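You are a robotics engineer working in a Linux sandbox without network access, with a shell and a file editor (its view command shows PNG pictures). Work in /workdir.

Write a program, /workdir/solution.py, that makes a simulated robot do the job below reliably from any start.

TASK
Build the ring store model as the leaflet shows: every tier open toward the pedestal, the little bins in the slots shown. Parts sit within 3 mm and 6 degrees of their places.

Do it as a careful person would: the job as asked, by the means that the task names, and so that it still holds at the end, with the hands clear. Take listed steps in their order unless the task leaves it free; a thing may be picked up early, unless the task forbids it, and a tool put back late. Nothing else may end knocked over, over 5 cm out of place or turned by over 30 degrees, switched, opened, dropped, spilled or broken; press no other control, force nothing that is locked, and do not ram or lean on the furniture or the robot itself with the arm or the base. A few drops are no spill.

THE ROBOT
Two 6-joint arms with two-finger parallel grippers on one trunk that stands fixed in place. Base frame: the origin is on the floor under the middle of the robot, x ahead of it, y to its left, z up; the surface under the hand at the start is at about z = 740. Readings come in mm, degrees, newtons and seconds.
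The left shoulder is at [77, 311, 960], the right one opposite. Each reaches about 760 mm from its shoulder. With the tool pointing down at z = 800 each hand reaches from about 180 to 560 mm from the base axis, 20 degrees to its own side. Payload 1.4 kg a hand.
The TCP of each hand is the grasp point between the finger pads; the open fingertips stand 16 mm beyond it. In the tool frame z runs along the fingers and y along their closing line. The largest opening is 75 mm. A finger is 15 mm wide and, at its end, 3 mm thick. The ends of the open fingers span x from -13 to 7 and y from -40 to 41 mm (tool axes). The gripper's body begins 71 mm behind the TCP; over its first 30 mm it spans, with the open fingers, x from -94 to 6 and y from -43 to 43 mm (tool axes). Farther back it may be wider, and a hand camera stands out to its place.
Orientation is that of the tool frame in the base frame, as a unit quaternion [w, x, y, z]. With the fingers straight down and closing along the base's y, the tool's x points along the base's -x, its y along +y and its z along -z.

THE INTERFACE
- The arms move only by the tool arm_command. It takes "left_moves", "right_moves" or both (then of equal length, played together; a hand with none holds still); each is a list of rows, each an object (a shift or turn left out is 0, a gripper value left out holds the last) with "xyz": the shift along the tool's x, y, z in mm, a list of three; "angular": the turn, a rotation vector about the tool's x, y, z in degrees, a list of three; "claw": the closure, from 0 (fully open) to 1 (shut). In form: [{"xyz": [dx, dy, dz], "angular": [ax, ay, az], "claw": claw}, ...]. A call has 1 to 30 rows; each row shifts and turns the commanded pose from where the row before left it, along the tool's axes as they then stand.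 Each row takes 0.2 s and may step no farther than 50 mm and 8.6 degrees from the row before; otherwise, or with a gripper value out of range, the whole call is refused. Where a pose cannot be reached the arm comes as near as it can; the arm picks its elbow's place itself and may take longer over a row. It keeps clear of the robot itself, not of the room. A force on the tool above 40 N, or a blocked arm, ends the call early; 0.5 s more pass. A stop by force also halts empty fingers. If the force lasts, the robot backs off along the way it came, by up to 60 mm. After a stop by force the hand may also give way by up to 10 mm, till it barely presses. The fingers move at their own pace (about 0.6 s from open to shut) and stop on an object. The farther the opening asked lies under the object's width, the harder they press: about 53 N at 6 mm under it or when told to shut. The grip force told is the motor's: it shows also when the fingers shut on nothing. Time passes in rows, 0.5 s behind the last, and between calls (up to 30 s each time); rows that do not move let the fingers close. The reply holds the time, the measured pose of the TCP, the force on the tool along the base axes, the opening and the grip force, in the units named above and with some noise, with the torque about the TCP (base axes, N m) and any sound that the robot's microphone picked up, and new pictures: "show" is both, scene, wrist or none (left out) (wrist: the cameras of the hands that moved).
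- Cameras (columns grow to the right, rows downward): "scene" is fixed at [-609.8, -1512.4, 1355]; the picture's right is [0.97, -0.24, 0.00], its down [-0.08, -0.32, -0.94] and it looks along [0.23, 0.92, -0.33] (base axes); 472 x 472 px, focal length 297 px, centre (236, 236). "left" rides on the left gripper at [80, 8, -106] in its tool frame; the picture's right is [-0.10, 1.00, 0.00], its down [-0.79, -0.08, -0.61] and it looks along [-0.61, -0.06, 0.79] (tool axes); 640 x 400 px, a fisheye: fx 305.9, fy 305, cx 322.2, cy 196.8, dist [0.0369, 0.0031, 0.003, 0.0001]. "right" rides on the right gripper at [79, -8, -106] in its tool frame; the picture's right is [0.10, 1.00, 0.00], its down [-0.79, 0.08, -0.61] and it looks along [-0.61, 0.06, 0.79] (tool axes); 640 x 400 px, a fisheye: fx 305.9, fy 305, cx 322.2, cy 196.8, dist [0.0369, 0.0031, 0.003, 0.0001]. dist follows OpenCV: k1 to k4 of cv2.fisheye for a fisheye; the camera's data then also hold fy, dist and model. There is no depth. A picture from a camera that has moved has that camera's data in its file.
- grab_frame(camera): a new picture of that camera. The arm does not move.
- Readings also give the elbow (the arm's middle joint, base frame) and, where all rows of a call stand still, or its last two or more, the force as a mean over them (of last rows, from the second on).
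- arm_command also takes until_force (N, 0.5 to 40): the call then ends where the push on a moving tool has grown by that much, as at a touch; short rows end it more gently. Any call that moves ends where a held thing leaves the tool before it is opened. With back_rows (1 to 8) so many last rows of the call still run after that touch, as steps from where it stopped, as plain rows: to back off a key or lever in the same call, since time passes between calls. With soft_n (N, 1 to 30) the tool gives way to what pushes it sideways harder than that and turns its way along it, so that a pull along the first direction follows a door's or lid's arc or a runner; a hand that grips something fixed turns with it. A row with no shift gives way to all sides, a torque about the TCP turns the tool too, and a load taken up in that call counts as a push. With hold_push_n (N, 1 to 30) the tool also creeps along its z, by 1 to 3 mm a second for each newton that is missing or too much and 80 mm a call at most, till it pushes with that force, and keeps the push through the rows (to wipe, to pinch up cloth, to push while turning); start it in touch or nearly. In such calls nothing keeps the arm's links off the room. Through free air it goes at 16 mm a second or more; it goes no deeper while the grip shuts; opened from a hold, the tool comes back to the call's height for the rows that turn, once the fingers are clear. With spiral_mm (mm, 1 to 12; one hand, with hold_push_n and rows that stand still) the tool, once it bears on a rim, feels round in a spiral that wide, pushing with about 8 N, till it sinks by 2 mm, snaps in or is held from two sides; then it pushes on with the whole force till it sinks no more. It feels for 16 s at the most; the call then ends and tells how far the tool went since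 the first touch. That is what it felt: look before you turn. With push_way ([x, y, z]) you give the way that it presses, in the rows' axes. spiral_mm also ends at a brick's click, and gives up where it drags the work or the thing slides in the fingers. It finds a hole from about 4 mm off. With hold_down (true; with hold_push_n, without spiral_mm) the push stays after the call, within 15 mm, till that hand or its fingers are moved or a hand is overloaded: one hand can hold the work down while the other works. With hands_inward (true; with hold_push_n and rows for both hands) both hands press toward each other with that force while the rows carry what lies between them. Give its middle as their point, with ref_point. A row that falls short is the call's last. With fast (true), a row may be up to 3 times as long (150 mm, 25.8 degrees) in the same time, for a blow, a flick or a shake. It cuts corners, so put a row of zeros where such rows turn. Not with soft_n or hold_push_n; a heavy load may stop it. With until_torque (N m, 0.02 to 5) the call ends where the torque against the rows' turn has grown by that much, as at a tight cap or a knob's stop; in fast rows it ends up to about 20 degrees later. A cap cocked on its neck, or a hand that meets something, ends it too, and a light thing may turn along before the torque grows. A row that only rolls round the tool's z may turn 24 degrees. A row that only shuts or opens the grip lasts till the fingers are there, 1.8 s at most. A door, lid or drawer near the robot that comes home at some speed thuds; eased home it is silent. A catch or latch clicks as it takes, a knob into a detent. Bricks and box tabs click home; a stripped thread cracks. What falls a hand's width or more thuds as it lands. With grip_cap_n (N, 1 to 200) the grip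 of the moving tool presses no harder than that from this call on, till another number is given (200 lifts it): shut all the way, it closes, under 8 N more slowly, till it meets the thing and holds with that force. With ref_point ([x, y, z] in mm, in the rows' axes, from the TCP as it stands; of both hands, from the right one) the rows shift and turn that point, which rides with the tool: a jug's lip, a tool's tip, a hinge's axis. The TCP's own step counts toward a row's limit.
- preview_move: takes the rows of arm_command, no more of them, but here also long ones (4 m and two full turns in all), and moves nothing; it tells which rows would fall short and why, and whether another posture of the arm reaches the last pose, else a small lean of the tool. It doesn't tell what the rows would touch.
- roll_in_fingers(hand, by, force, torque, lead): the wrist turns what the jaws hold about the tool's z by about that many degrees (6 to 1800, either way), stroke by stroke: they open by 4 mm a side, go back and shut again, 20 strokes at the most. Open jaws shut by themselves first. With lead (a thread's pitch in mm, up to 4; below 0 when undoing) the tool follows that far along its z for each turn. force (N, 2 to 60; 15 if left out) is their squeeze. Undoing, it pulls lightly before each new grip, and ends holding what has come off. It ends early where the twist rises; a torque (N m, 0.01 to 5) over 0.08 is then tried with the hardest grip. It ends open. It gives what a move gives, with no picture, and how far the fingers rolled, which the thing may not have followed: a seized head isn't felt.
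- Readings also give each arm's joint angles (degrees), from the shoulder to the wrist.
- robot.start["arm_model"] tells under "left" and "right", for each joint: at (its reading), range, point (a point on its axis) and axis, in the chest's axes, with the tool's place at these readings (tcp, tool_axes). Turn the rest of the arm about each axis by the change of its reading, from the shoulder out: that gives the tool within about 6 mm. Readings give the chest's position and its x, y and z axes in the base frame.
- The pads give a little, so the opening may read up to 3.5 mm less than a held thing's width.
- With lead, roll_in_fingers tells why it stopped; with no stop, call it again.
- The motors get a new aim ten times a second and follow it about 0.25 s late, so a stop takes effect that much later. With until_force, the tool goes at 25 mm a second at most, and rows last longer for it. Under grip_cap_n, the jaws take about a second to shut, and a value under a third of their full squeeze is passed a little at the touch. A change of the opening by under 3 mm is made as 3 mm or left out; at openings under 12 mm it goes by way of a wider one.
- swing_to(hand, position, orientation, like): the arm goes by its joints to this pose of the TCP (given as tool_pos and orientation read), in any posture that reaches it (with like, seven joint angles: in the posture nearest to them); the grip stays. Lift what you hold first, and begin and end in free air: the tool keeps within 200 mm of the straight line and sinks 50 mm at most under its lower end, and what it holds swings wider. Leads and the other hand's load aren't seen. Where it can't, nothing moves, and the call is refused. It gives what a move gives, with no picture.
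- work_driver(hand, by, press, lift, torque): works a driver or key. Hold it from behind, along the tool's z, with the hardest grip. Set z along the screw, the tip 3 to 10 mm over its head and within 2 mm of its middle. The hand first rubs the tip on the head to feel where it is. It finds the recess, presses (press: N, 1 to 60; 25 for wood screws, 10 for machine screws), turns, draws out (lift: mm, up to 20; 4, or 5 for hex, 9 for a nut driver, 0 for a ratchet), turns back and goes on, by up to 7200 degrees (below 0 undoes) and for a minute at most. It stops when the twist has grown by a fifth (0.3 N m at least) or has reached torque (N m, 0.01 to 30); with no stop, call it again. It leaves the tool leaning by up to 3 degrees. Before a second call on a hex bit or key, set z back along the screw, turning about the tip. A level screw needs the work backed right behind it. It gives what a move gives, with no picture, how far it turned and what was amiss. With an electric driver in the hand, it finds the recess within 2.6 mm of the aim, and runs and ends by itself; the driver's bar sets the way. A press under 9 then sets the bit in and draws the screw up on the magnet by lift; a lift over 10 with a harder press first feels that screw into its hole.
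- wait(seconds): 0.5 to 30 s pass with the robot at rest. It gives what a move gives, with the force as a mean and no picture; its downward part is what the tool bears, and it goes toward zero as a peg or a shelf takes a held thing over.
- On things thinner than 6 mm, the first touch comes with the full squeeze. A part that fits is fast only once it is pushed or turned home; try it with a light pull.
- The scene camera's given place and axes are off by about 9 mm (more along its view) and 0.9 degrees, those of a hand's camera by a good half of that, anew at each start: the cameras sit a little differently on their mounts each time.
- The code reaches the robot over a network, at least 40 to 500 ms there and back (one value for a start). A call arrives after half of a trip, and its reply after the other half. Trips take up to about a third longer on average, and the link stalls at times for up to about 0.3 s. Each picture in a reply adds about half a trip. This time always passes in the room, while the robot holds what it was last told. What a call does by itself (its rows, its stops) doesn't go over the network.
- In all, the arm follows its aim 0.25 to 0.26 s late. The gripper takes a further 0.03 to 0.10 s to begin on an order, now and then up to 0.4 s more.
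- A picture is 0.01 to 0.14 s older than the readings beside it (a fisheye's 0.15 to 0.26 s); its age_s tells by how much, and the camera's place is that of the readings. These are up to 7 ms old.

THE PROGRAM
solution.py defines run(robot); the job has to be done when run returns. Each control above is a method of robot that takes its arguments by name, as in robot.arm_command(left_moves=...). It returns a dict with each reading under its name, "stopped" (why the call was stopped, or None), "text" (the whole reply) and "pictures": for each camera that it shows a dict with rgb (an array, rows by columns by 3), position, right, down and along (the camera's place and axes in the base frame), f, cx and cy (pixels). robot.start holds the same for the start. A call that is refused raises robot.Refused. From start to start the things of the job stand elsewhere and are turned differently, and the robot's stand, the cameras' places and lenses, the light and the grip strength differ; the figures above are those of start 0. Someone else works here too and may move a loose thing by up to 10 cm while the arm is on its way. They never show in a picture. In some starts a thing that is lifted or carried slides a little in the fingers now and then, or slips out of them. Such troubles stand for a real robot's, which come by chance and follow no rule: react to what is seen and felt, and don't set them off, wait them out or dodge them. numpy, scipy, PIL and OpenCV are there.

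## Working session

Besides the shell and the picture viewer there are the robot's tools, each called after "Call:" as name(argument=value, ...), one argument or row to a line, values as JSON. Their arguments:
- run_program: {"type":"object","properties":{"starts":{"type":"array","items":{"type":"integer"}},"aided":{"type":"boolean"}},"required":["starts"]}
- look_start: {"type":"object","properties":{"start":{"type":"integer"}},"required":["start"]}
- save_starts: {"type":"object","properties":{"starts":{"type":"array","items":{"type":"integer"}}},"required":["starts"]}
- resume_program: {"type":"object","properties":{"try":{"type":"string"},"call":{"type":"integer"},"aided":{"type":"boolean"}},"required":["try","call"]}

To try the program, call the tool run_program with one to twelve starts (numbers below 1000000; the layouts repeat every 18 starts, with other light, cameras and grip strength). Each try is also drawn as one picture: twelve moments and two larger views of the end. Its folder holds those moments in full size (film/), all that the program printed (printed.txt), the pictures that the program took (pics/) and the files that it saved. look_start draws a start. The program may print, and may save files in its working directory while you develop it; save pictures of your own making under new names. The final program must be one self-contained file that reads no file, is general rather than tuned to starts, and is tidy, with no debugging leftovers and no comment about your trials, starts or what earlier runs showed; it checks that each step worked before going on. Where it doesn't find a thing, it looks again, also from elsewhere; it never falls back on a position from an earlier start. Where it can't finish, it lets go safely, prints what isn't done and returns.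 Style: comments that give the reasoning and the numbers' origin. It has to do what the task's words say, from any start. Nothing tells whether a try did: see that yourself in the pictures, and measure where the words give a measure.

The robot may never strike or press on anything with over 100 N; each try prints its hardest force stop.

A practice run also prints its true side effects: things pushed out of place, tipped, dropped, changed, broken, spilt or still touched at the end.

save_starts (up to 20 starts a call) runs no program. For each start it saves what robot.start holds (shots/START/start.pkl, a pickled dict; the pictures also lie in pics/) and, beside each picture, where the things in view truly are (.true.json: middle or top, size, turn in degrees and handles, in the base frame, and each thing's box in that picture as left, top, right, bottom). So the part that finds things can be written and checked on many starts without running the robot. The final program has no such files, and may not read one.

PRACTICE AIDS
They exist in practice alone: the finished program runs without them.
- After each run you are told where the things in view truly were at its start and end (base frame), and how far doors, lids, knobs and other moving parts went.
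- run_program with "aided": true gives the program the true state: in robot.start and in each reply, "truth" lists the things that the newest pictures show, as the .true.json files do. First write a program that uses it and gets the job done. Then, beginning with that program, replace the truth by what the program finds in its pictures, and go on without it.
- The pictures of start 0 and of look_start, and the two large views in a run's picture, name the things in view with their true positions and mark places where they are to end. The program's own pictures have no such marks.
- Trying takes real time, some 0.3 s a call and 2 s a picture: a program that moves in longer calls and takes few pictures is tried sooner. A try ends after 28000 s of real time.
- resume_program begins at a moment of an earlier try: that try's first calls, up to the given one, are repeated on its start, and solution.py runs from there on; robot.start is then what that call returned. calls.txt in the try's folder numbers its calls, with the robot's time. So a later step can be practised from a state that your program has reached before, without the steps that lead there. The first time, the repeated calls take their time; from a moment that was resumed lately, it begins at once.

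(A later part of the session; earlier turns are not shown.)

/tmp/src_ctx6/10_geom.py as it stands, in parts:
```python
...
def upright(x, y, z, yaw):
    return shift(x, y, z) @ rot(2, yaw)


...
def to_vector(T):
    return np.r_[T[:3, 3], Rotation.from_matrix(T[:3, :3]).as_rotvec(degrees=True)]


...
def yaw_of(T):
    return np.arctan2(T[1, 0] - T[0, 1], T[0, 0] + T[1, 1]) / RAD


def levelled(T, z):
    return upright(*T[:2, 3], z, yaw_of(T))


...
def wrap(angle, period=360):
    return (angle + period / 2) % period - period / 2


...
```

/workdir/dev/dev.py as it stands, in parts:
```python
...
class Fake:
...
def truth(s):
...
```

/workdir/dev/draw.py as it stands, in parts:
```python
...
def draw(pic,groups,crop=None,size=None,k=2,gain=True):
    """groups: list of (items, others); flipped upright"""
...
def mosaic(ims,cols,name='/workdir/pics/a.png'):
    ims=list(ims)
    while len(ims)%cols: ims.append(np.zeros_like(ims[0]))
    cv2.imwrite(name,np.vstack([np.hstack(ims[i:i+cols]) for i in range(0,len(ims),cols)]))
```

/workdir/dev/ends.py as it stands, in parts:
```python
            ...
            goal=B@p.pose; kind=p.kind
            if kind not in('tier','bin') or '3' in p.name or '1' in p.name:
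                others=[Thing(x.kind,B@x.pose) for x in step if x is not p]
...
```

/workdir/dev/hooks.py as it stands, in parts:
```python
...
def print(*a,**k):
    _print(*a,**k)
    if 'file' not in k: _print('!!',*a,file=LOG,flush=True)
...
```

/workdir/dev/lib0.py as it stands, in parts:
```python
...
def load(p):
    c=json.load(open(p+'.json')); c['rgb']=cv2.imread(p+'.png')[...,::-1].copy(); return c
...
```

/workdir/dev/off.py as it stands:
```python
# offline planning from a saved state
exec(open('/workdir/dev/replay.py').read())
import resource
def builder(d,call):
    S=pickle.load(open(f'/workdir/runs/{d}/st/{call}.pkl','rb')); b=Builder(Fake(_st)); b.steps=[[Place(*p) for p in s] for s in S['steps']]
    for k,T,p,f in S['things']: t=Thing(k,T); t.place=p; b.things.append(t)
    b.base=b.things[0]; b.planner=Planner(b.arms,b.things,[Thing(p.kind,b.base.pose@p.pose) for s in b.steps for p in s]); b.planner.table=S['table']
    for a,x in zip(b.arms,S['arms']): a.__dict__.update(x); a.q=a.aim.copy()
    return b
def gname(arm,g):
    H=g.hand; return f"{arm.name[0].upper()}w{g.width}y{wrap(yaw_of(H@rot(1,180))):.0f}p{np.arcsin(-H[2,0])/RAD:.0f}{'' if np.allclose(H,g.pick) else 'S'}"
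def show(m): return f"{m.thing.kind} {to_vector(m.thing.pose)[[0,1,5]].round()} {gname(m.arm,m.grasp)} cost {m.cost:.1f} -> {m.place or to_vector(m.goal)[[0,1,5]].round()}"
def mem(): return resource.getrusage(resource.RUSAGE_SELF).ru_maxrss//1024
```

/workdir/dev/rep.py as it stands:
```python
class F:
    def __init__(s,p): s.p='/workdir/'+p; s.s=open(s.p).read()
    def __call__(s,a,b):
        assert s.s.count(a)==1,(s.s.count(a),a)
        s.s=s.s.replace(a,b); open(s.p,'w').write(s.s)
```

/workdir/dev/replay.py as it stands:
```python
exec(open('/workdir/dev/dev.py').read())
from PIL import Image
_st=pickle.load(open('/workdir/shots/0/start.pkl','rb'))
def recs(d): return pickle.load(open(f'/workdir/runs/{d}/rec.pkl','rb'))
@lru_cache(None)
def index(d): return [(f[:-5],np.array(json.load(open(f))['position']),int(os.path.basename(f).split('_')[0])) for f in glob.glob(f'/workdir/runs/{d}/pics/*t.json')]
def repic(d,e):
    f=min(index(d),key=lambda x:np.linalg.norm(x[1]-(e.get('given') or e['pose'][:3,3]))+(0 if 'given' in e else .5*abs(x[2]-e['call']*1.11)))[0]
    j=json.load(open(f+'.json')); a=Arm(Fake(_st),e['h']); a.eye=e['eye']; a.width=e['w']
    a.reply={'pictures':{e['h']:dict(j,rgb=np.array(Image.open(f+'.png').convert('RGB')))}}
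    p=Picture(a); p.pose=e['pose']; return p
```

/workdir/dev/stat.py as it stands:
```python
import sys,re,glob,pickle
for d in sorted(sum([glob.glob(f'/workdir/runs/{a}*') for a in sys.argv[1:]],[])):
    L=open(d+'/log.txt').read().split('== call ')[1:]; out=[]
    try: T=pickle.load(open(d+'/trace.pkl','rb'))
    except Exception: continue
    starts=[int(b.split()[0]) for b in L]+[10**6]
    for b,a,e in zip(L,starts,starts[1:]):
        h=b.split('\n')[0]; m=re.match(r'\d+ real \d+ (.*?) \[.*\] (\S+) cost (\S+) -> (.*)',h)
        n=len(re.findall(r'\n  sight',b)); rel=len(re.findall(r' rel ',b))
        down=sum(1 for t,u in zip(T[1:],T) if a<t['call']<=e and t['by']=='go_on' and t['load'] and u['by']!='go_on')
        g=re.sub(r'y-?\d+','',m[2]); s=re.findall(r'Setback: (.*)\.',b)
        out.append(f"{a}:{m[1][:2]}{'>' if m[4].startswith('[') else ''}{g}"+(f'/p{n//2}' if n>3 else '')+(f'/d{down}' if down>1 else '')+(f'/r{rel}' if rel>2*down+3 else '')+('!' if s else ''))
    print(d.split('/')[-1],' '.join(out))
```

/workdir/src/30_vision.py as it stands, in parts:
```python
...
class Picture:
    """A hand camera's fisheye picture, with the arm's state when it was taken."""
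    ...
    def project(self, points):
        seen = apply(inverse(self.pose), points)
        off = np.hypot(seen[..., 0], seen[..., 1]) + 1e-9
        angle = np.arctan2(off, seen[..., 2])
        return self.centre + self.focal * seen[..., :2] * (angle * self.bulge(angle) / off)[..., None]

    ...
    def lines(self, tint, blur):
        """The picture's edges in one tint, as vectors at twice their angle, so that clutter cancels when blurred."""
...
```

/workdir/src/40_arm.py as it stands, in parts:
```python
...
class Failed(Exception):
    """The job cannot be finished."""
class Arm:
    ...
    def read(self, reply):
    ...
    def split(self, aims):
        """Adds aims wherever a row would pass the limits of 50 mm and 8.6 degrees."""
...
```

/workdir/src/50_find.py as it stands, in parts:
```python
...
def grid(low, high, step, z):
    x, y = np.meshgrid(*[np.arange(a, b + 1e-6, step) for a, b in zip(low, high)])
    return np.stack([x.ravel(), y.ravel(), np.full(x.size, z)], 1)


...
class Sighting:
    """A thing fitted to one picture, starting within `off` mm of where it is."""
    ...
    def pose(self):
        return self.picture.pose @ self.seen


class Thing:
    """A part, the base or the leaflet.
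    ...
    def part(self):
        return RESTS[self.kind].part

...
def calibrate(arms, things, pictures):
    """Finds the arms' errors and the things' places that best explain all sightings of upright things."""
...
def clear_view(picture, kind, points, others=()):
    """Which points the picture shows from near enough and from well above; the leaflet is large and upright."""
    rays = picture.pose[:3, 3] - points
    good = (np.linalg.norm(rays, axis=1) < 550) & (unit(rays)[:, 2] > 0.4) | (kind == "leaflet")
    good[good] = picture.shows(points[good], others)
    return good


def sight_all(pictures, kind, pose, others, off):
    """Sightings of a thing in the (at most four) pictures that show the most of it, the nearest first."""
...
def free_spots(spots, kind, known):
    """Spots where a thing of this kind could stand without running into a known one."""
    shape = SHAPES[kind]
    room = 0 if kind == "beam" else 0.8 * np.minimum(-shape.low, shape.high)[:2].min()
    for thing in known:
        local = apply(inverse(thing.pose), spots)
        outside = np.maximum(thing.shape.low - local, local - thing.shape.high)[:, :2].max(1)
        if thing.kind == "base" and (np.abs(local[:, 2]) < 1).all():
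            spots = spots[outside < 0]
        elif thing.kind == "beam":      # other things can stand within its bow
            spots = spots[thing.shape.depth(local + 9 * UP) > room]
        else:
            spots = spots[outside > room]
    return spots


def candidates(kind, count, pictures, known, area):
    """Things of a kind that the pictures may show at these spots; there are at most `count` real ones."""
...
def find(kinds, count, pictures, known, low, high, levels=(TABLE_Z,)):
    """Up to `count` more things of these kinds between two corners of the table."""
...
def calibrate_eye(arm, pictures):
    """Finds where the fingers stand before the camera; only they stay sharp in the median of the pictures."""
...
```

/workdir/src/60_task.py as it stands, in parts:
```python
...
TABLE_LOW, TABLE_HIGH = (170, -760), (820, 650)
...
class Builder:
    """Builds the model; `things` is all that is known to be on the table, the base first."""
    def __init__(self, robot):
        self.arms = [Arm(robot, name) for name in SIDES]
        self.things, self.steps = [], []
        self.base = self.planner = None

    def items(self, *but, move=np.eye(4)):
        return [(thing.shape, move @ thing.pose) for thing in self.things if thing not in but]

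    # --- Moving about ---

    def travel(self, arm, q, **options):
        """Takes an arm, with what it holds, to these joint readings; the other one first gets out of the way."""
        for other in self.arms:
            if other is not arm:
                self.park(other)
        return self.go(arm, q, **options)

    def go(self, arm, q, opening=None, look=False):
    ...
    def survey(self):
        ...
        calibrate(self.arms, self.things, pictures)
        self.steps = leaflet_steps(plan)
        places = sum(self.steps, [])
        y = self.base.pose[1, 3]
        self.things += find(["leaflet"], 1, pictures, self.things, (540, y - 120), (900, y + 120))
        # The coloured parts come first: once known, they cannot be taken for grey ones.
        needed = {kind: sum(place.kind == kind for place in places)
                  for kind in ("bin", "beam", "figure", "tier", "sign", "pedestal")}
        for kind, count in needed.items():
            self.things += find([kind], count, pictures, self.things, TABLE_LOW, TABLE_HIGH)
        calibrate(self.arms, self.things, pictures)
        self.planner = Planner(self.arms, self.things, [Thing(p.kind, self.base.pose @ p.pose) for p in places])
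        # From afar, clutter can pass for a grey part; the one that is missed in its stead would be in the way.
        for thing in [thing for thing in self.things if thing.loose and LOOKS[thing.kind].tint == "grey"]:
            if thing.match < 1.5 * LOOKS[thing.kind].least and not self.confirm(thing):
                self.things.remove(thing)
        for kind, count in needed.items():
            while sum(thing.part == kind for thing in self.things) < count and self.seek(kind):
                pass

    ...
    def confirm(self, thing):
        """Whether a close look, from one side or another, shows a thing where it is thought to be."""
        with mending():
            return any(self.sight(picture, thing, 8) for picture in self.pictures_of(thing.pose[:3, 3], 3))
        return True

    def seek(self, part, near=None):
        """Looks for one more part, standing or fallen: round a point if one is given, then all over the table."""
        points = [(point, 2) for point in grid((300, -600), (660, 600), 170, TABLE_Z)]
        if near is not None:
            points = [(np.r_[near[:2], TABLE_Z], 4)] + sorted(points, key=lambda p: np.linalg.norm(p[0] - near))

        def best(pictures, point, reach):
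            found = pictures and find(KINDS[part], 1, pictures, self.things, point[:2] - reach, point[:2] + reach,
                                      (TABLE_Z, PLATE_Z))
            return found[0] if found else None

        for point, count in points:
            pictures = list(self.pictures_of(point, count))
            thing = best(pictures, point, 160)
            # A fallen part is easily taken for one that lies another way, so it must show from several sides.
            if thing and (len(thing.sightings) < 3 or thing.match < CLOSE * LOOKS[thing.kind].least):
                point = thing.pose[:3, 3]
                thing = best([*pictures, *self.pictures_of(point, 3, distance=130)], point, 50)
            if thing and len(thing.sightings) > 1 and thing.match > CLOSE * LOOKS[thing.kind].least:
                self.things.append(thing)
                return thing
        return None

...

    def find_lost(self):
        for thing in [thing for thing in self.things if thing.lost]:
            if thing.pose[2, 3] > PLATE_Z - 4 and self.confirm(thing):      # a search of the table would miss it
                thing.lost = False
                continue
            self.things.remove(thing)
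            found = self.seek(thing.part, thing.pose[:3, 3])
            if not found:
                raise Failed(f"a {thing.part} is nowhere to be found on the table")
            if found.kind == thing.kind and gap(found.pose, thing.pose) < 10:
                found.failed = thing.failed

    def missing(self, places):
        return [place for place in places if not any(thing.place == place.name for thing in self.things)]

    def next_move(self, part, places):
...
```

Call:
run_program(
  starts=[27,45,36,37],
)

```text
start 27: the program ran to its end; ended at 1546 s after 454 calls; force stops 0; side effects: none; picture: runs/037_start27/film.png
truly, at the start (base frame, mm): model base middle [512.0, -7.0, 751.0], turned 92.0 degrees; rack tier middle [275.0, 193.0, 762.0], turned 10.0 degrees; rack tier middle [285.0, 289.0, 762.0], turned -96.0 degrees; rack tier middle [384.0, 431.0, 762.0], turned -86.0 degrees; model bin middle [555.0, -212.0, 755.0], turned -44.0 degrees; model bin middle [384.0, -199.0, 755.0], turned 152.0 degrees; rack tier middle [317.0, 71.0, 762.0], turned 30.0 degrees; rack tier middle [387.0, 340.0, 762.0], turned 128.0 degrees; rack tier middle [276.0, 375.0, 762.0], turned -170.0 degrees; model bin middle [468.0, -502.0, 755.0], turned 78.0 degrees; model bin middle [336.0, -367.0, 755.0], turned -165.0 degrees; rack tier middle [448.0, 201.0, 762.0], turned -76.0 degrees; rack tier middle [482.0, 321.0, 762.0], turned -90.0 degrees; rack tier middle [475.0, 434.0, 762.0], turned 101.0 degrees; model bin middle [343.0, -90.0, 755.0], turned 26.0 degrees; model bin middle [661.0, -448.0, 755.0], turned 17.0 degrees
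truly, at the end (base frame, mm): model base middle [512.0, -7.0, 751.0], turned 92.0 degrees; rack tier middle [465.0, 72.0, 776.0], turned 58.0 degrees; rack tier middle [442.0, -10.0, 854.0], turned 93.0 degrees; rack tier middle [472.0, -90.0, 776.0], turned 128.0 degrees; model bin middle [447.0, -11.0, 811.0], turned -87.0 degrees; model bin middle [448.0, -8.0, 850.0], turned 93.0 degrees; rack tier middle [443.0, -10.0, 776.0], turned 93.0 degrees; rack tier middle [465.0, 72.0, 815.0], turned 58.0 degrees; rack tier middle [443.0, -10.0, 815.0], turned 93.0 degrees; model bin middle [476.0, -88.0, 850.0], turned 127.0 degrees; model bin middle [466.0, 70.0, 811.0], turned 58.0 degrees; rack tier middle [472.0, -90.0, 854.0], turned 128.0 degrees; rack tier middle [472.0, -90.0, 815.0], turned 128.0 degrees; rack tier middle [465.0, 72.0, 854.0], turned 58.0 degrees; model bin middle [468.0, 70.0, 772.0], turned 58.0 degrees; model bin middle [467.0, 70.0, 850.0], turned -122.0 degrees
calls 454 real 748 missing []

start 45: the program ran to its end; ended at 1721 s after 526 calls; force stops 0; side effects: none; picture: runs/037_start45/film.png
truly, at the start (base frame, mm): model base middle [512.0, -7.0, 751.0], turned 92.0 degrees; rack tier middle [275.0, 193.0, 762.0], turned 10.0 degrees; rack tier middle [285.0, 289.0, 762.0], turned -96.0 degrees; rack tier middle [384.0, 431.0, 762.0], turned -86.0 degrees; model bin middle [555.0, -212.0, 755.0], turned -44.0 degrees; model bin middle [384.0, -199.0, 755.0], turned 152.0 degrees; rack tier middle [317.0, 71.0, 762.0], turned 30.0 degrees; rack tier middle [387.0, 340.0, 762.0], turned 128.0 degrees; rack tier middle [276.0, 375.0, 762.0], turned -170.0 degrees; model bin middle [468.0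, -502.0, 755.0], turned 78.0 degrees; model bin middle [336.0, -367.0, 755.0], turned -165.0 degrees; rack tier middle [448.0, 201.0, 762.0], turned -76.0 degrees; rack tier middle [482.0, 321.0, 762.0], turned -90.0 degrees; rack tier middle [475.0, 434.0, 762.0], turned 101.0 degrees; model bin middle [343.0, -90.0, 755.0], turned 26.0 degrees; model bin middle [661.0, -448.0, 755.0], turned 17.0 degrees
truly, at the end (base frame, mm): model base middle [512.0, -7.0, 751.0], turned 92.0 degrees; rack tier middle [465.0, 72.0, 776.0], turned 57.0 degrees; rack tier middle [443.0, -10.0, 854.0], turned 93.0 degrees; rack tier middle [471.0, -90.0, 776.0], turned 127.0 degrees; model bin middle [448.0, -9.0, 811.0], turned -88.0 degrees; model bin middle [448.0, -10.0, 850.0], turned 93.0 degrees; rack tier middle [443.0, -10.0, 776.0], turned 93.0 degrees; rack tier middle [465.0, 72.0, 815.0], turned 57.0 degrees; rack tier middle [443.0, -10.0, 815.0], turned 93.0 degrees; model bin middle [477.0, -87.0, 850.0], turned 127.0 degrees; model bin middle [469.0, 68.0, 811.0], turned -121.0 degrees; rack tier middle [472.0, -90.0, 854.0], turned 128.0 degrees; rack tier middle [471.0, -90.0, 815.0], turned 128.0 degrees; rack tier middle [465.0, 72.0, 854.0], turned 57.0 degrees; model bin middle [468.0, 70.0, 772.0], turned 59.0 degrees; model bin middle [470.0, 69.0, 850.0], turned 59.0 degrees
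Setback: a bin is not where it was.
Setback: a sign is not where it was.
calls 526 real 870 missing []

start 36: the program ran to its end; ended at 1869 s after 532 calls; force stops 0; side effects: none; picture: runs/037_start36/film.png
truly, at the start (base frame, mm): model base middle [478.0, 46.0, 751.0], turned -88.0 degrees; rack tier middle [290.0, 257.0, 762.0], turned -37.0 degrees; rack tier middle [384.0, 250.0, 762.0], turned 79.0 degrees; rack tier middle [295.0, 474.0, 762.0], turned 49.0 degrees; model bin middle [372.0, -393.0, 755.0], turned 97.0 degrees; model bin middle [334.0, -502.0, 755.0], turned 62.0 degrees; rack tier middle [294.0, 128.0, 762.0], turned -18.0 degrees; rack tier middle [465.0, 392.0, 762.0], turned -52.0 degrees; rack tier middle [331.0, 359.0, 762.0], turned 65.0 degrees; model bin middle [296.0, -402.0, 755.0], turned 144.0 degrees; model bin middle [420.0, -152.0, 755.0], turned -94.0 degrees; rack tier middle [482.0, 266.0, 762.0], turned 157.0 degrees; rack tier middle [683.0, 404.0, 762.0], turned 115.0 degrees; rack tier middle [414.0, 516.0, 762.0], turned 163.0 degrees; model bin middle [310.0, -110.0, 755.0], turned 70.0 degrees; model bin middle [513.0, -181.0, 755.0], turned -66.0 degrees
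truly, at the end (base frame, mm): model base middle [478.0, 46.0, 751.0], turned -88.0 degrees; rack tier middle [526.0, -33.0, 854.0], turned -123.0 degrees; rack tier middle [519.0, 128.0, 815.0], turned -52.0 degrees; model bin middle [542.0, 49.0, 811.0], turned 94.0 degrees; model bin middle [523.0, -32.0, 850.0], turned 57.0 degrees; rack tier middle [526.0, -33.0, 776.0], turned -122.0 degrees; rack tier middle [518.0, 128.0, 776.0], turned -52.0 degrees; model bin middle [517.0, 125.0, 850.0], turned 128.0 degrees; model bin middle [522.0, -30.0, 772.0], turned -121.0 degrees; rack tier middle [519.0, 128.0, 854.0], turned -52.0 degrees; rack tier middle [547.0, 48.0, 854.0], turned -87.0 degrees; rack tier middle [526.0, -33.0, 815.0], turned -123.0 degrees; model bin middle [515.0, 126.0, 772.0], turned 128.0 degrees; model bin middle [544.0, 47.0, 850.0], turned -88.0 degrees; model bin middle [522.0, -30.0, 811.0], turned 58.0 degrees; curved tie beam middle [548.0, 48.0, 880.0], turned -87.0 degrees
Setback: a tier is not where it was.
calls 532 real 907 missing []

start 37: the program ran to its end; ended at 1690 s after 328 calls; force stops 0; side effects: none; picture: runs/037_start37/film.png
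truly, at the start (base frame, mm): model base middle [495.0, -10.0, 751.0], turned -90.0 degrees; rack tier middle [337.0, 191.0, 762.0], turned 126.0 degrees; rack tier middle [328.0, 293.0, 762.0], turned -73.0 degrees; rack tier middle [381.0, 390.0, 762.0], turned 175.0 degrees; model bin middle [342.0, -428.0, 755.0], turned -167.0 degrees; model bin middle [677.0, -359.0, 755.0], turned 154.0 degrees; rack tier middle [430.0, 229.0, 762.0], turned -109.0 degrees; rack tier middle [711.0, 269.0, 762.0], turned 176.0 degrees; rack tier middle [469.0, 470.0, 762.0], turned -178.0 degrees; model bin middle [395.0, -265.0, 755.0], turned 47.0 degrees; model bin middle [378.0, -361.0, 755.0], turned -99.0 degrees; rack tier middle [526.0, 237.0, 762.0], turned 23.0 degrees; rack tier middle [648.0, 455.0, 762.0], turned -17.0 degrees; rack tier middle [485.0, 350.0, 762.0], turned -82.0 degrees; model bin middle [463.0, -343.0, 755.0], turned -20.0 degrees; model bin middle [322.0, 47.0, 755.0], turned 160.0 degrees
truly, at the end (base frame, mm): model base middle [495.0, -10.0, 751.0], turned -90.0 degrees; rack tier middle [337.0, 191.0, 762.0], turned 126.0 degrees; rack tier middle [328.0, 293.0, 762.0], turned -73.0 degrees; rack tier middle [381.0, 390.0, 762.0], turned 175.0 degrees; model bin middle [342.0, -428.0, 755.0], turned -167.0 degrees; model bin middle [677.0, -359.0, 755.0], turned 154.0 degrees; rack tier middle [430.0, 229.0, 762.0], turned -109.0 degrees; rack tier middle [711.0, 269.0, 762.0], turned 176.0 degrees; rack tier middle [469.0, 470.0, 762.0], turned -178.0 degrees; model bin middle [395.0, -265.0, 755.0], turned 47.0 degrees; model bin middle [378.0, -361.0, 755.0], turned -99.0 degrees; rack tier middle [526.0, 237.0, 762.0], turned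 23.0 degrees; rack tier middle [648.0, 455.0, 762.0], turned -17.0 degrees; rack tier middle [485.0, 350.0, 762.0], turned -82.0 degrees; model bin middle [463.0, -343.0, 755.0], turned -20.0 degrees; model bin middle [322.0, 47.0, 755.0], turned 160.0 degrees
Setback: a tier is not where it was.
Setback: a tier is not where it was.
Setback: a tier is not where it was.
Setback: a tier is not where it was.
Setback: the left arm fell short: a pose was out of reach.
Setback: a tier is not where it was.
Setback: a tier is not where it was.
Setback: a tier is not where it was.
Setback: a tier is not where it was.
Setback: a tier is not where it was.
Setback: a tier is not where it was.
Setback: a tier is not where it was.
Setback: a tier is not where it was.
Setback: a tier is not where it was.
Setback: a tier is not where it was.
Setback: the fingers did not get hold of the tier.
Setback: a tier is not where it was.
Setback: a tier is not where it was.
Setback: the fingers did not get hold of the tier.
Setback: the fingers did not get hold of the tier.
Setback: a tier is not where it was.
Setback: a tier is not where it was.
Setback: a tier is not where it was.
Setback: a tier is not where it was.
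EXC Failed('a tier could not be set in')
calls 328 real 764 missing ['tier 1 of the left tower', 'tier 1 of the middle tower', 'tier 1 of the right tower']
```

```bash
cd /workdir && head -50 runs/037_start37/log.txt | grep -v cand | sed "s/('tier', /t/g; s/('bin', /b/g; s/), / /g; s/  */ /g" | cut -c1-200; python - <<'E'
import pickle,numpy as np,glob,os
np.set_printoptions(suppress=True,precision=1,linewidth=170)
f=min(glob.glob('/workdir/runs/037_start37/st/*.pkl'),key=lambda f:int(os.path.basename(f)[:-4]))
S=pickle.load(open(f,'rb'))
print([(k,T[:3,3].round().tolist()) for k,T,p,f in S['things']])
for a in S['arms']: print(a['errors'],a['eye'][:3,3])
E
python dev/stat.py 037 | head -3
```

```text
 sight 0.45 moved [ 1.8 -0.8 0.7 0.5]
 sight 0.44 moved [-0.5 -2. -0.8 0. ]
 sight 0.45 moved [-0.1 -0.5 0.3 0.1]
 sight 0.38 moved [ 1.6 -0.6 1.2 -0.1]
[('base', [491.0, -16.0, 754.0]), ('leaflet', [696.0, -102.0, 740.0]), ('bin', [389.0, -271.0, 740.0]), ('bin', [672.0, -368.0, 740.0]), ('bin', [457.0, -351.0, 740.0]), ('bin', [600.0, -199.0, 740.0]), ('bin', [318.0, 43.0, 740.0]), ('bin', [371.0, -367.0, 740.0]), ('bin', [334.0, -435.0, 740.0]), ('beam', [641.0, 273.0, 740.0]), ('figure', [533.0, -364.0, 740.0]), ('tier', [491.0, 346.0, 740.0]), ('tier', [435.0, 222.0, 740.0]), ('tier', [333.0, 292.0, 740.0]), ('tier', [330.0, 183.0, 740.0]), ('tier', [379.0, 382.0, 741.0]), ('tier', [650.0, 454.0, 739.0]), ('tier', [523.0, 237.0, 740.0]), ('tier', [708.0, 257.0, 741.0]), ('sign', [382.0, -201.0, 740.0]), ('pedestal', [648.0, 49.0, 740.0]), ('tier upside down', [419.0, 79.0, 754.0])]
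[ 0.7  1.6  0.  -0.2  0.9  1.9 -0.1 -0.  -0.  -0.1 -0.1 -0.2 -1.7  5.6 -8.4 -0.2 -0.5 -0.7 -0.9 -0.4 -2.  -0.  -1.1 -0.1] [  80.6    4.8 -108.2]
[-0.6  1.3 -1.4  3.1  0.5 -3.  -0.5 -0.  -0.1 -0.1 -0.1 -0.3 -1.2  2.3  3.4 -0.4  0.1 -0.4  0.9  0.4 -0.9  0.1 -0.6 -0. ] [  74.6   -7.9 -106.1]
037_start27 29:tiLw58p10 45:tiLw58p10 59:tiLw44p25 80:biRw16p10 94:biLw16p10 109:tiLw58p10 122:tiLw58p20 142:tiLw44p25 162:biRw16p15/d2 180:bi>Rw16p10 192:biLw16p15 209:tiLw58p10 225:tiLw44p20 247:ti>Lw58p10 259:tiRw58p20/p2 285:biRw16p15 299:biRw16p15/d2 317:bi>Rw56p45 329:biLw16p15 347:beLw9p30 366:si>Rw60p0 379:siLw5p50/d2 402:peRw31p50 421:fi>Rw18p10 434:fiRw18p36
037_start36 30:tiLw58p20! 40:tiLw58p20 53:tiRw58p30 69:tiLw58p30/d2 93:biRw16p30 111:biLw16p10/d2 132:tiLw44p20 149:ti>Lw58p10 161:tiLw58p35 179:ti>Lw58p10 191:tiLw58p30 209:biRw16p40/d2 232:biRw16p30/d3 257:tiLw58p20 277:ti>Lw58p0 289:tiLw58p40 305:ti>Lw58p45/p2 323:tiLw58p35 343:bi>Rw16p10 356:biLw16p40/d2 376:bi>Rw16p10 389:biLw16p30 409:bi>Rw16p10 422:biRw16p45/d2 448:beLw9p30 468:siRw60p20/d2 491:peRw31p10 505:fi>Rw18p10 516:fiRw18p20
037_start37 84:pe>Lw31p45/p2 102:ti>Rw58p50! 108:ti>Rw58p35! 116:ti>Lw58p0! 122:ti>Rw58p55! 130:ti>Lw58p-30! 134:ti>Rw58p20! 139:ti>Rw58p60! 147:ti>Rw58p40! 155:ti>Rw58p20! 163:ti>Lw58p-30/p2! 186:ti>Rw58p50! 195:ti>Rw58p35! 203:ti>Rw58p60! 211:ti>Lw58p-30! 217:ti>Rw58p20! 225:ti>Lw58p0/p3! 247:ti>Rw58p50! 252:ti>Rw58p35! 259:ti>Lw58p0/p2! 269:ti>Rw58p20/p2! 296:ti>Rw58p50! 304:ti>Rw58p35! 312:ti>Rw58p60! 320:ti>Rw58p20!
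```

```bash
cd /workdir && grep -v "^   cand" runs/037_start37/log.txt | head -24 | sed "s/('tier', /t/g; s/('bin', /b/g; s/), / /g; s/  */ /g" | cut -c1-250; grep " seek " runs/037_start37/log.txt | cut -c1-100 | head -12; sed -n '1,/seek tier/p' runs/037_start37/log.txt | grep cand | awk '$(NF-2)>0.29' | cut -c1-90; ls runs/037_start37/m | head -3
```

```text
 sight 0.45 moved [ 1.8 -0.8 0.7 0.5]
 sight 0.44 moved [-0.5 -2. -0.8 0. ]
 sight 0.45 moved [-0.1 -0.5 0.3 0.1]
 sight 0.38 moved [ 1.6 -0.6 1.2 -0.1]
 seek tier 84 -> ('tier upside down', array([419., 79., 754., 179.] 0.38)
survey 304 [('base', 0.59 ('leaflet', 0.65 b0.81 b0.81 b0.81 b0.81 b0.8 b0.77 b0.77 ('beam', 0.66 ('figure', 0.59 t0.43 t0.43 t0.42 t0.42 t0.37 t0.36 t0.35 t0.28 ('sign', 0.69 ('pedestal', 0.6 ('tier upside down', 0.38)]
== call 84 real 306 pedestal [648. 49. 1.] Lw31y-45p45 cost 2.3 -> [560. 350. 0.] 
 sight 0.54 moved [-2.6 1.9 -0.9 -0. ]
 sight 0.62 moved [-1.6 -2.3 1.1 -0. ]
 sight 0.63 moved [ 2.4 -0.6 0.9 -0. ]
 sight 0.62 moved [-1.9 0.5 -1.3 -0. ]
 grip 0 30.2 13.6
 grip 51 51.1 0.1
 sight 0.61 moved [ 1.2 -0.4 0.2 -0. ]
== call 102 real 327 tier upside down [419. 79. 179.] Rw58y-90p50 cost 5.9 -> [ 530. -290. -149.] on its back
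 sight 0.05 moved [ 0. 0. 0. -0.]
!! Setback: a tier is not where it was.
 sight 0.33 moved [-11.2 1. 6.3 0.9]
== call 108 real 336 tier upside down [ 430. 78. -180.] Rw58y-90p35 cost 6.3 -> [ 530. -290. -149.] on its back
 sight -0.06 moved [ 0. -0. 0. -0.]
!! Setback: a tier is not where it was.
 sight -0.07 moved [ 0. -0. 0. -0.]
 sight 0.34 moved [ 0.9 -3.8 -4.7 -0.1]
== call 116 real 348 tier upside down [430. 81. 180.] Lw58y-90p0 cost 7.0 -> [ 480. -240. 60.] on its front
 seek tier 84 -> ('tier upside down', array([419.,  79., 754., 179.]), 0.38)
 seek tier 186 -> ('tier upside down', array([409.,  84., 754., 179.]), 0.35)
 seek tier 247 -> ('tier upside down', array([420.,  82., 754., 179.]), 0.33)
 seek tier 296 -> ('tier upside down', array([408.,  84., 754., 179.]), 0.37)
   cand tier upside down [ 424.   79.  754. -180.] 0.46 n2 1s
   cand tier upside down [419.  79. 754. 179.] 0.38 n4 2s
000.jpg
084.jpg
102.jpg
```

View /workdir/runs/037_start37/m/000.jpg

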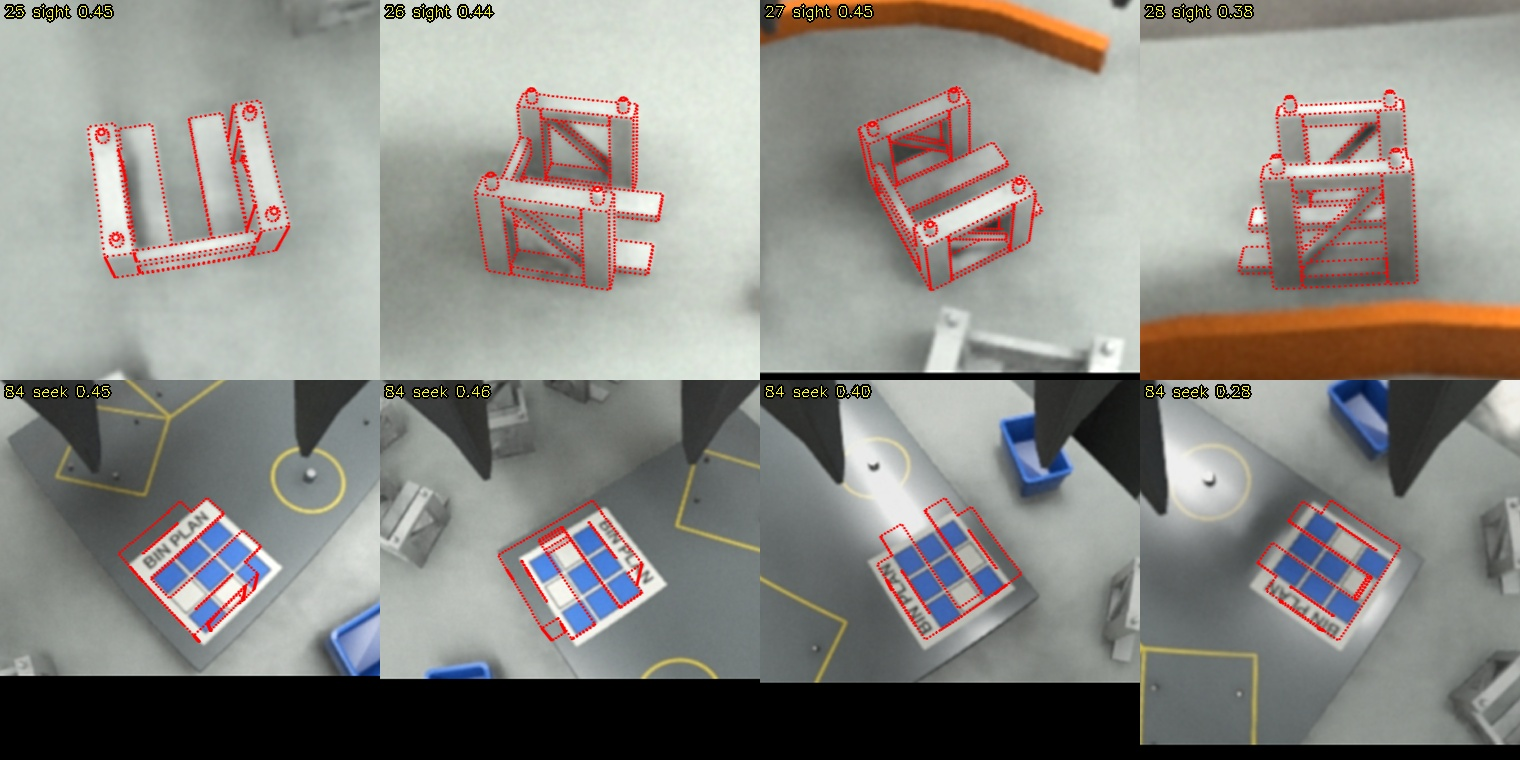

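```bash
cd /workdir && ls runs/037_start37/pics | head -8; cat > dev/resurvey.py <<'E'
# rebuilds the survey's pictures of a logged run
exec(open('/workdir/dev/off.py').read())
def survey_of(d):
    b=Builder(Fake(_st)); T=pickle.load(open(f'/workdir/runs/{d}/trace.pkl','rb')); arms={a.name:a for a in b.arms}; P=[]
    for h in arms:
        fs=sorted(glob.glob(f'/workdir/runs/{d}/pics/*_{h}.png')); fs=[f for f in fs if not os.path.basename(f).startswith('000')][:10]
        es=[e for e in T if e['h']==h][:10]
        for f,e in zip(fs,es):
            a=arms[h]; a.q,a.aim,a.width=e['q'],e['aims'][-1],e['w']; j=json.load(open(f[:-4]+'.json'))
            a.reply={'pictures':{h:dict(j,rgb=np.array(Image.open(f).convert('RGB')))}}; P.append(Picture(a))
    for a in b.arms: calibrate_eye(a,[p for p in P if p.arm is a])
    S=list(filter(None,map(sight_base,P)))
    b.base=Thing('base',levelled(max(S,key=lambda s:s.count).pose,PLATE_Z),S); b.things.append(b.base); calibrate(b.arms,b.things,P)
    y=b.base.pose[1,3]; b.things+=find(['leaflet'],1,P,b.things,(540,y-120),(900,y+120))
    for k,n in (('bin',7),('beam',1),('figure',1)): b.things+=find([k],n,P,b.things,TABLE_LOW,TABLE_HIGH)
    return b,P
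if __name__=='__main__':
  for d in sys.argv[1:]:
    b,P=survey_of(d); tr=[T for k,T in truth(int(d.split('start')[1])) if k=='tier']
    area=free_spots(grid(TABLE_LOW,TABLE_HIGH,4,TABLE_Z),'tier',b.things)
    C=sorted(candidates('tier',9,P,b.things,area),key=lambda t:-t.match); seen=[]; out=[]
    for t in C:
        if all(gap(t.pose,o.pose)>50 for o in seen):
            seen.append(t); g=min(tr,key=lambda T:gap(T,t.pose)); out.append(f"{t.match:.2f}{'' if gap(g,t.pose)<20 and abs(wrap(yaw_of(g)-yaw_of(t.pose)))<12 else '(F %d %d)'%(gap(g,t.pose),wrap(yaw_of(g)-yaw_of(t.pose)))}")
    print(d,len(tr),' '.join(out[:13]),flush=True)
    for T in tr:
        if all(gap(T,t.pose)>20 for t in seen[:9]):
            print('  missed',T[:2,3],[(round(s.match,2),round(gap(s.pose,T))) for s in sight_all(P,'tier',T,b.items(),12)])
E
python dev/resurvey.py 037_start37; for d in runs/03[467]*; do [ -f $d/log.txt ] && awk -v d=$(basename $d) '/^== call/{k=$6; n=0} /^  sight/{n++; if(k=="tier"&&n==1&&$2>0.15)printf "%s ",$2} END{print d}' $d/log.txt; done
```

```text
000_left.json
000_left.png
000_right.json
000_right.png
000_scene.json
000_scene.png
003_left.json
003_left.png
037_start37 9 0.43 0.43 0.42 0.42 0.37 0.36 0.35 0.28 0.18(F 772 139) 0.12(F 101 -35)
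  missed [469.19 464.5 ] [(0.4, 6), (0.31, 6)]
0.58 0.57 0.58 0.46 0.55 0.55 0.55 0.51 034_start18
0.60 0.54 0.56 0.64 0.57 0.49 0.60 0.53 0.65 0.63 0.54 0.59 0.55 0.46 0.57 0.47 0.52 034_start19
0.57 0.61 0.56 0.58 0.56 0.44 0.51 0.56 0.52 0.54 0.61 034_start20
0.55 0.54 0.56 0.43 0.51 0.62 0.49 0.57 0.60 0.53 0.60 034_start22
0.55 0.55 0.51 0.53 0.55 0.51 0.49 0.50 0.58 0.52 036_start27
0.51 0.52 0.47 0.58 0.54 0.49 0.54 0.47 0.47 0.53 036_start28
0.59 0.50 0.48 0.53 0.53 0.45 0.51 0.45 0.53 0.60 036_start29
0.64 0.57 0.57 0.55 0.56 0.55 0.60 0.57 0.47 0.61 036_start30
0.49 0.60 0.56 0.58 0.59 0.65 0.54 0.53 0.42 0.63 0.53 0.52 0.61 0.43 0.50 036_start31
0.53 0.59 0.55 0.57 0.53 0.57 0.55 0.56 0.57 036_start35
0.54 0.52 0.49 0.53 0.57 0.51 0.51 0.49 0.56 0.52 037_start27
0.62 0.58 0.58 0.52 0.59 0.50 0.54 0.52 0.63 0.62 0.55 0.49 0.53 037_start36
0.36 0.39 0.35 0.38 037_start37
0.52 0.51 0.49 0.55 0.53 0.48 0.48 0.46 0.58 0.61 037_start45
```

```bash
cd /workdir && cat > /tmp/b.py <<'E'
__name__='x'
exec(open('/workdir/dev/resurvey.py').read())
b,P=survey_of('037_start37'); T=upright(469,464.5,740,-178)
_g=guesses; G=[]
def guesses(p,*a):
    r=_g(p,*a); G.extend((s,q,P.index(p)) for s,q in r); return r
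area=free_spots(grid(TABLE_LOW,TABLE_HIGH,4,TABLE_Z),'tier',b.things)
C=candidates('tier',9,P,b.things,area); G.sort(key=lambda g:-g[0]); print(len(G))
for n,(s,q,i) in enumerate(G):
    if gap(q,T)<20: x=Sighting(P[i],'tier',q,b.items(),4.8); print(n,round(s,3),i,to_vector(q)[[0,1,5]].round(),round(x.match,2),to_vector(x.pose)[[0,1,5]].round())
for t in C:
    if gap(t.pose,T)<30: print(to_vector(t.pose)[[0,1,5]].round(),[round(s.match,2) for s in t.sightings])
S=sight_all(P,'tier',T,b.items(),12); print([(P.index(s.picture),to_vector(s.pose)[[0,1,2,5]].round()) for s in S])
print([(i,round(np.linalg.norm(p.pose[:3,3]-T[:3,3])),bool(clear_view(p,'tier',T[None,:3,3]+[0,0,20])[0])) for i,p in enumerate(P[:10])])
mosaic([draw(s.picture,[([(SHAPES['tier'],s.pose)],[])],'4',380) for s in S],4,'/tmp/a.jpg')
E
python /tmp/b.py
```

```text
580
[(9, array([ 471.,  459.,  740., -179.])), (1, array([ 469.,  458.,  743., -179.]))]
[(0, 423, False), (1, 427, True), (2, 531, False), (3, 644, False), (4, 624, False), (5, 502, False), (6, 412, False), (7, 386, False), (8, 323, False), (9, 315, True)]
```

```bash
cd /workdir && cat >> /tmp/b.py <<'E'
for i in (9,1):
    p=P[i]; busy=cv2.blur(np.linalg.norm(p.lines('grey',1.6),axis=2),(41,41)); u,v=p.project(T[:3,3]+[0,0,22]).astype(int); print(i,p.grain,busy[v,u],u,v)
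    print([round(s,3) for s,q,k in G if k==i])
    sp=grid((455,445),(485,475),4,740); print([(round(s,3),to_vector(q)[[0,1,5]].round()) for s,q in _g(p,'tier',sp,LOOKS['tier'].yaws,2)])
    print([round(float(busy[tuple(p.project(t[:3,3]+[0,0,22]).astype(int)[::-1].clip(0,399))]),3) for k,t in truth(1) if k=='tier' and clear_view(p,'tier',t[None,:3,3]+[0,0,22])[0]])
E
python /tmp/b.py | tail -8
```

```text
9 0.52397704 0.39174452 348 71
[np.float64(0.354), np.float64(0.312), np.float64(0.254), np.float64(0.219), np.float64(0.216), np.float64(0.212), np.float64(0.211), np.float64(0.208), np.float64(0.196), np.float64(0.193), np.float64(0.189), np.float64(0.185), np.float64(0.184), np.float64(0.182), np.float64(0.18), np.float64(0.179), np.float64(0.175), np.float64(0.175), np.float64(0.174), np.float64(0.174), np.float64(0.17), np.float64(0.168), np.float64(0.165), np.float64(0.164), np.float64(0.164), np.float64(0.164), np.float64(0.163), np.float64(0.161), np.float64(0.16)]
[(np.float64(0.177), array([ 471.,  457., -171.])), (np.float64(0.096), array([455., 473.,   9.]))]
[0.525, 0.553, 0.457, 0.53, 0.407, 0.392, 0.359, 0.495, 0.517]
1 0.52850384 0.35750276 466 208
[np.float64(0.249), np.float64(0.247), np.float64(0.231), np.float64(0.223), np.float64(0.217), np.float64(0.198), np.float64(0.182), np.float64(0.18), np.float64(0.177), np.float64(0.177), np.float64(0.175), np.float64(0.168), np.float64(0.167), np.float64(0.165), np.float64(0.165), np.float64(0.164), np.float64(0.162), np.float64(0.161), np.float64(0.158), np.float64(0.156), np.float64(0.156), np.float64(0.153), np.float64(0.152), np.float64(0.151), np.float64(0.15), np.float64(0.148), np.float64(0.145), np.float64(0.143), np.float64(0.143)]
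[(np.float64(0.118), array([463., 449.,  99.])), (np.float64(0.109), array([471., 457., 180.]))]
[0.526, 0.415, 0.427, 0.423, 0.308, 0.438, 0.349]
```

View /tmp/a.jpg

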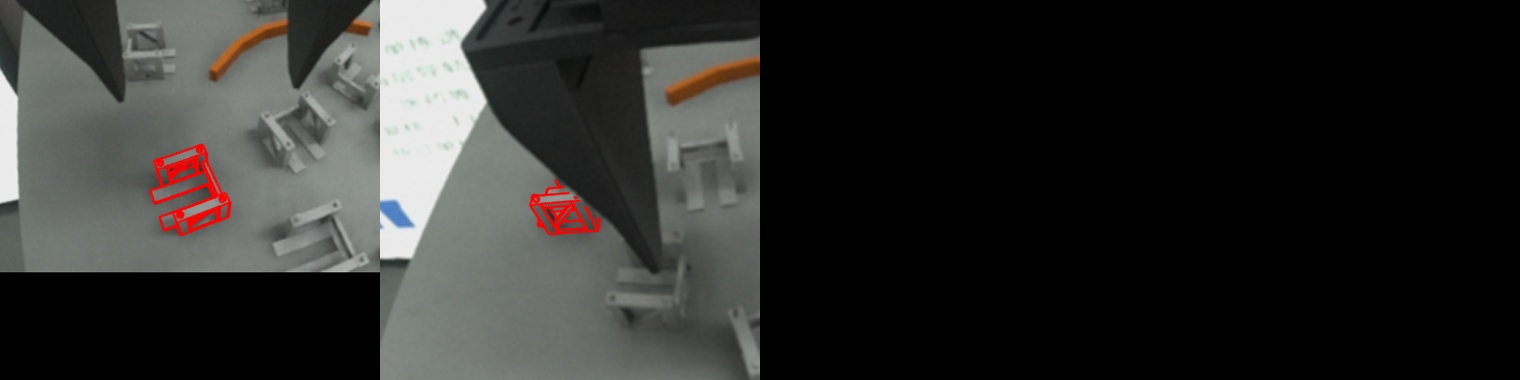

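```bash
cd /workdir && python - <<'E'
exec(open('/workdir/dev/rep.py').read())
rep=F('src/50_find.py')
rep('''            spots = spots[outside < 0]
''','''            sticker = np.linalg.norm(local[:, :2] - [STICKER_COLUMNS[1], STICKER_ROWS[1]], axis=1)
            spots = spots[(outside < 0) & (sticker > 42)]       # its squares would pass for a tier or a bin
''')
rep=F('src/60_task.py')
rep('''        for kind, count in needed.items():
            self.things += find([kind], count, pictures, self.things, TABLE_LOW, TABLE_HIGH)
''','''        for (kind, count), _ in product(needed.items(), range(2)):      # a faint one stands out in a second pass
            if lacking := count - self.count(kind):
                self.things += find([kind], count, pictures, self.things, TABLE_LOW, TABLE_HIGH)[:lacking]
''')
rep("while sum(thing.part == kind for thing in self.things) < count and","while self.count(kind) < count and")
rep('''    # --- Moving about ---
''','''    def count(self, part):
        return sum(thing.part == part for thing in self.things)

    # --- Moving about ---
''')
rep('''        """Looks for one more part, standing or fallen: round a point if one is given, then all over the table."""
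        points = [(point, 2) for point in grid((300, -600), (660, 600), 170, TABLE_Z)]
        if near is not None:
            points = [(np.r_[near[:2], TABLE_Z], 4)] + sorted(points, key=lambda p: np.linalg.norm(p[0] - near))

        def best(pictures, point, reach):
            found = pictures and find(KINDS[part], 1, pictures, self.things, point[:2] - reach, point[:2] + reach,
                                      (TABLE_Z, PLATE_Z))
''','''        """Looks all over the table for one more part. One that was lost `near` a point may also have fallen."""
        points = [(point, 2) for point in grid((300, -600), (660, 600), 170, TABLE_Z)]
        kinds, levels = [part], [TABLE_Z]
        if near is not None:
            points = [(np.r_[near[:2], TABLE_Z], 4)] + sorted(points, key=lambda p: np.linalg.norm(p[0] - near))
            kinds, levels = KINDS[part], [TABLE_Z, PLATE_Z]

        def best(pictures, point, reach):
            found = pictures and find(kinds, 1, pictures, self.things, point[:2] - reach, point[:2] + reach, levels)
''')
i=rep.s.index('    def find_lost'); j=rep.s.index('    def missing')
rep(rep.s[i:j],'''    def find_lost(self):
        for thing in [thing for thing in self.things if thing.lost]:
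            near, thing.lost = thing.pose[:3, 3], False
            # Where a thing has gone wrong again and again, clutter may have passed for it. Is there another?
            if len(thing.failed) == 4 and self.seek(thing.part, near):
                self.things.remove(thing)
            elif near[2] < PLATE_Z - 4 or not self.confirm(thing):      # a search would miss it up on the model
                self.things.remove(thing)
                found = self.seek(thing.part, near)
                if not found:
                    raise Failed(f"a {thing.part} is nowhere to be found on the table")
                if gap(found.pose, thing.pose) < 20:
                    found.failed = thing.failed

''')
E
cat > /tmp/b.py <<'E'
__name__='x'
exec(open('/workdir/dev/resurvey.py').read())
for d in sys.argv[1:]:
    b,P=survey_of(d); tr=truth(int(d.split('start')[1])); out=[]
    for kind,count in (('tier',9),('sign',1),('pedestal',1)):
        for n in range(2):
            if lacking:=count-b.count(kind):
                new=find([kind],count,P,b.things,TABLE_LOW,TABLE_HIGH)[:lacking]; b.things+=new
                out.append(f"{kind}{n}:{len(new)} {min([t.match for t in new]+[1]):.2f}")
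    for t in b.things[2:]:
        c=[T for k,T in tr if k==t.kind]
        if c and min(gap(T,t.pose) for T in c)>25: out.append(f"FALSE? {t.kind} {t.pose[:2,3].round()} {t.match:.2f}")
    print(d,*out,flush=True)
E
(python /tmp/b.py 037_start37 037_start27 037_start45 036_start28 > /tmp/o1 &) ; python /tmp/b.py 037_start36 036_start29 036_start31 036_start35; sleep 20; cat /tmp/o1; grep -A3 "is not where" runs/037_start45/log.txt | grep -v cand; grep -B2 "is not where" runs/037_start45/log.txt | grep ==;  grep " seek" runs/037_start45/log.txt
```

```text
037_start36 tier0:9 0.35 sign0:1 0.64 pedestal0:1 0.63 FALSE? bin [ 622. -280.] 0.81 FALSE? bin [ 282. -426.] 0.79 FALSE? tier [490. 377.] 0.41 FALSE? tier [317. 467.] 0.40 FALSE? tier [497. 241.] 0.39 FALSE? tier [439. 495.] 0.37 FALSE? tier [699. 375.] 0.35
036_start29 tier0:9 0.36 sign0:1 0.65 pedestal0:1 0.52 FALSE? bin [ 423. -463.] 0.76
036_start31 tier0:9 0.34 sign0:1 0.63 pedestal0:1 0.60 FALSE? bin [ 226. -389.] 0.81 FALSE? bin [ 304. -417.] 0.78 FALSE? bin [ 233. -592.] 0.78 FALSE? bin [ 283. -510.] 0.78 FALSE? bin [ 341. -272.] 0.77 FALSE? bin [ 430. -460.] 0.77 FALSE? tier [614. 174.] 0.34
036_start35 tier0:9 0.32 sign0:1 0.64 pedestal0:1 0.63 FALSE? bin [ 499. -281.] 0.79
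037_start37 tier0:8 0.28 tier1:0 1.00 sign0:1 0.69 pedestal0:1 0.60 FALSE? bin [ 603. -202.] 0.81
037_start27 tier0:9 0.28 sign0:1 0.68 pedestal0:1 0.49 FALSE? bin [ 521. -376.] 0.84
037_start45 tier0:9 0.28 sign0:1 0.68 pedestal0:1 0.60 FALSE? bin [ 521. -379.] 0.82
036_start28 tier0:9 0.33 sign0:1 0.67 pedestal0:1 0.57 FALSE? bin [ 588. -191.] 0.82
!! Setback: a bin is not where it was.
--
!! Setback: a sign is not where it was.
== call 192 real 335 bin [ 351. -129.   29.] Lw16y-90p15 cost 0.3 -> bin 2 of the right tower 
 seek bin 205 -> ('bin', array([357., -30., 740.,  29.]), 0.79)
 seek sign 433 -> ('sign', array([ 292., -158.,  740.,  105.]), 0.77)
```

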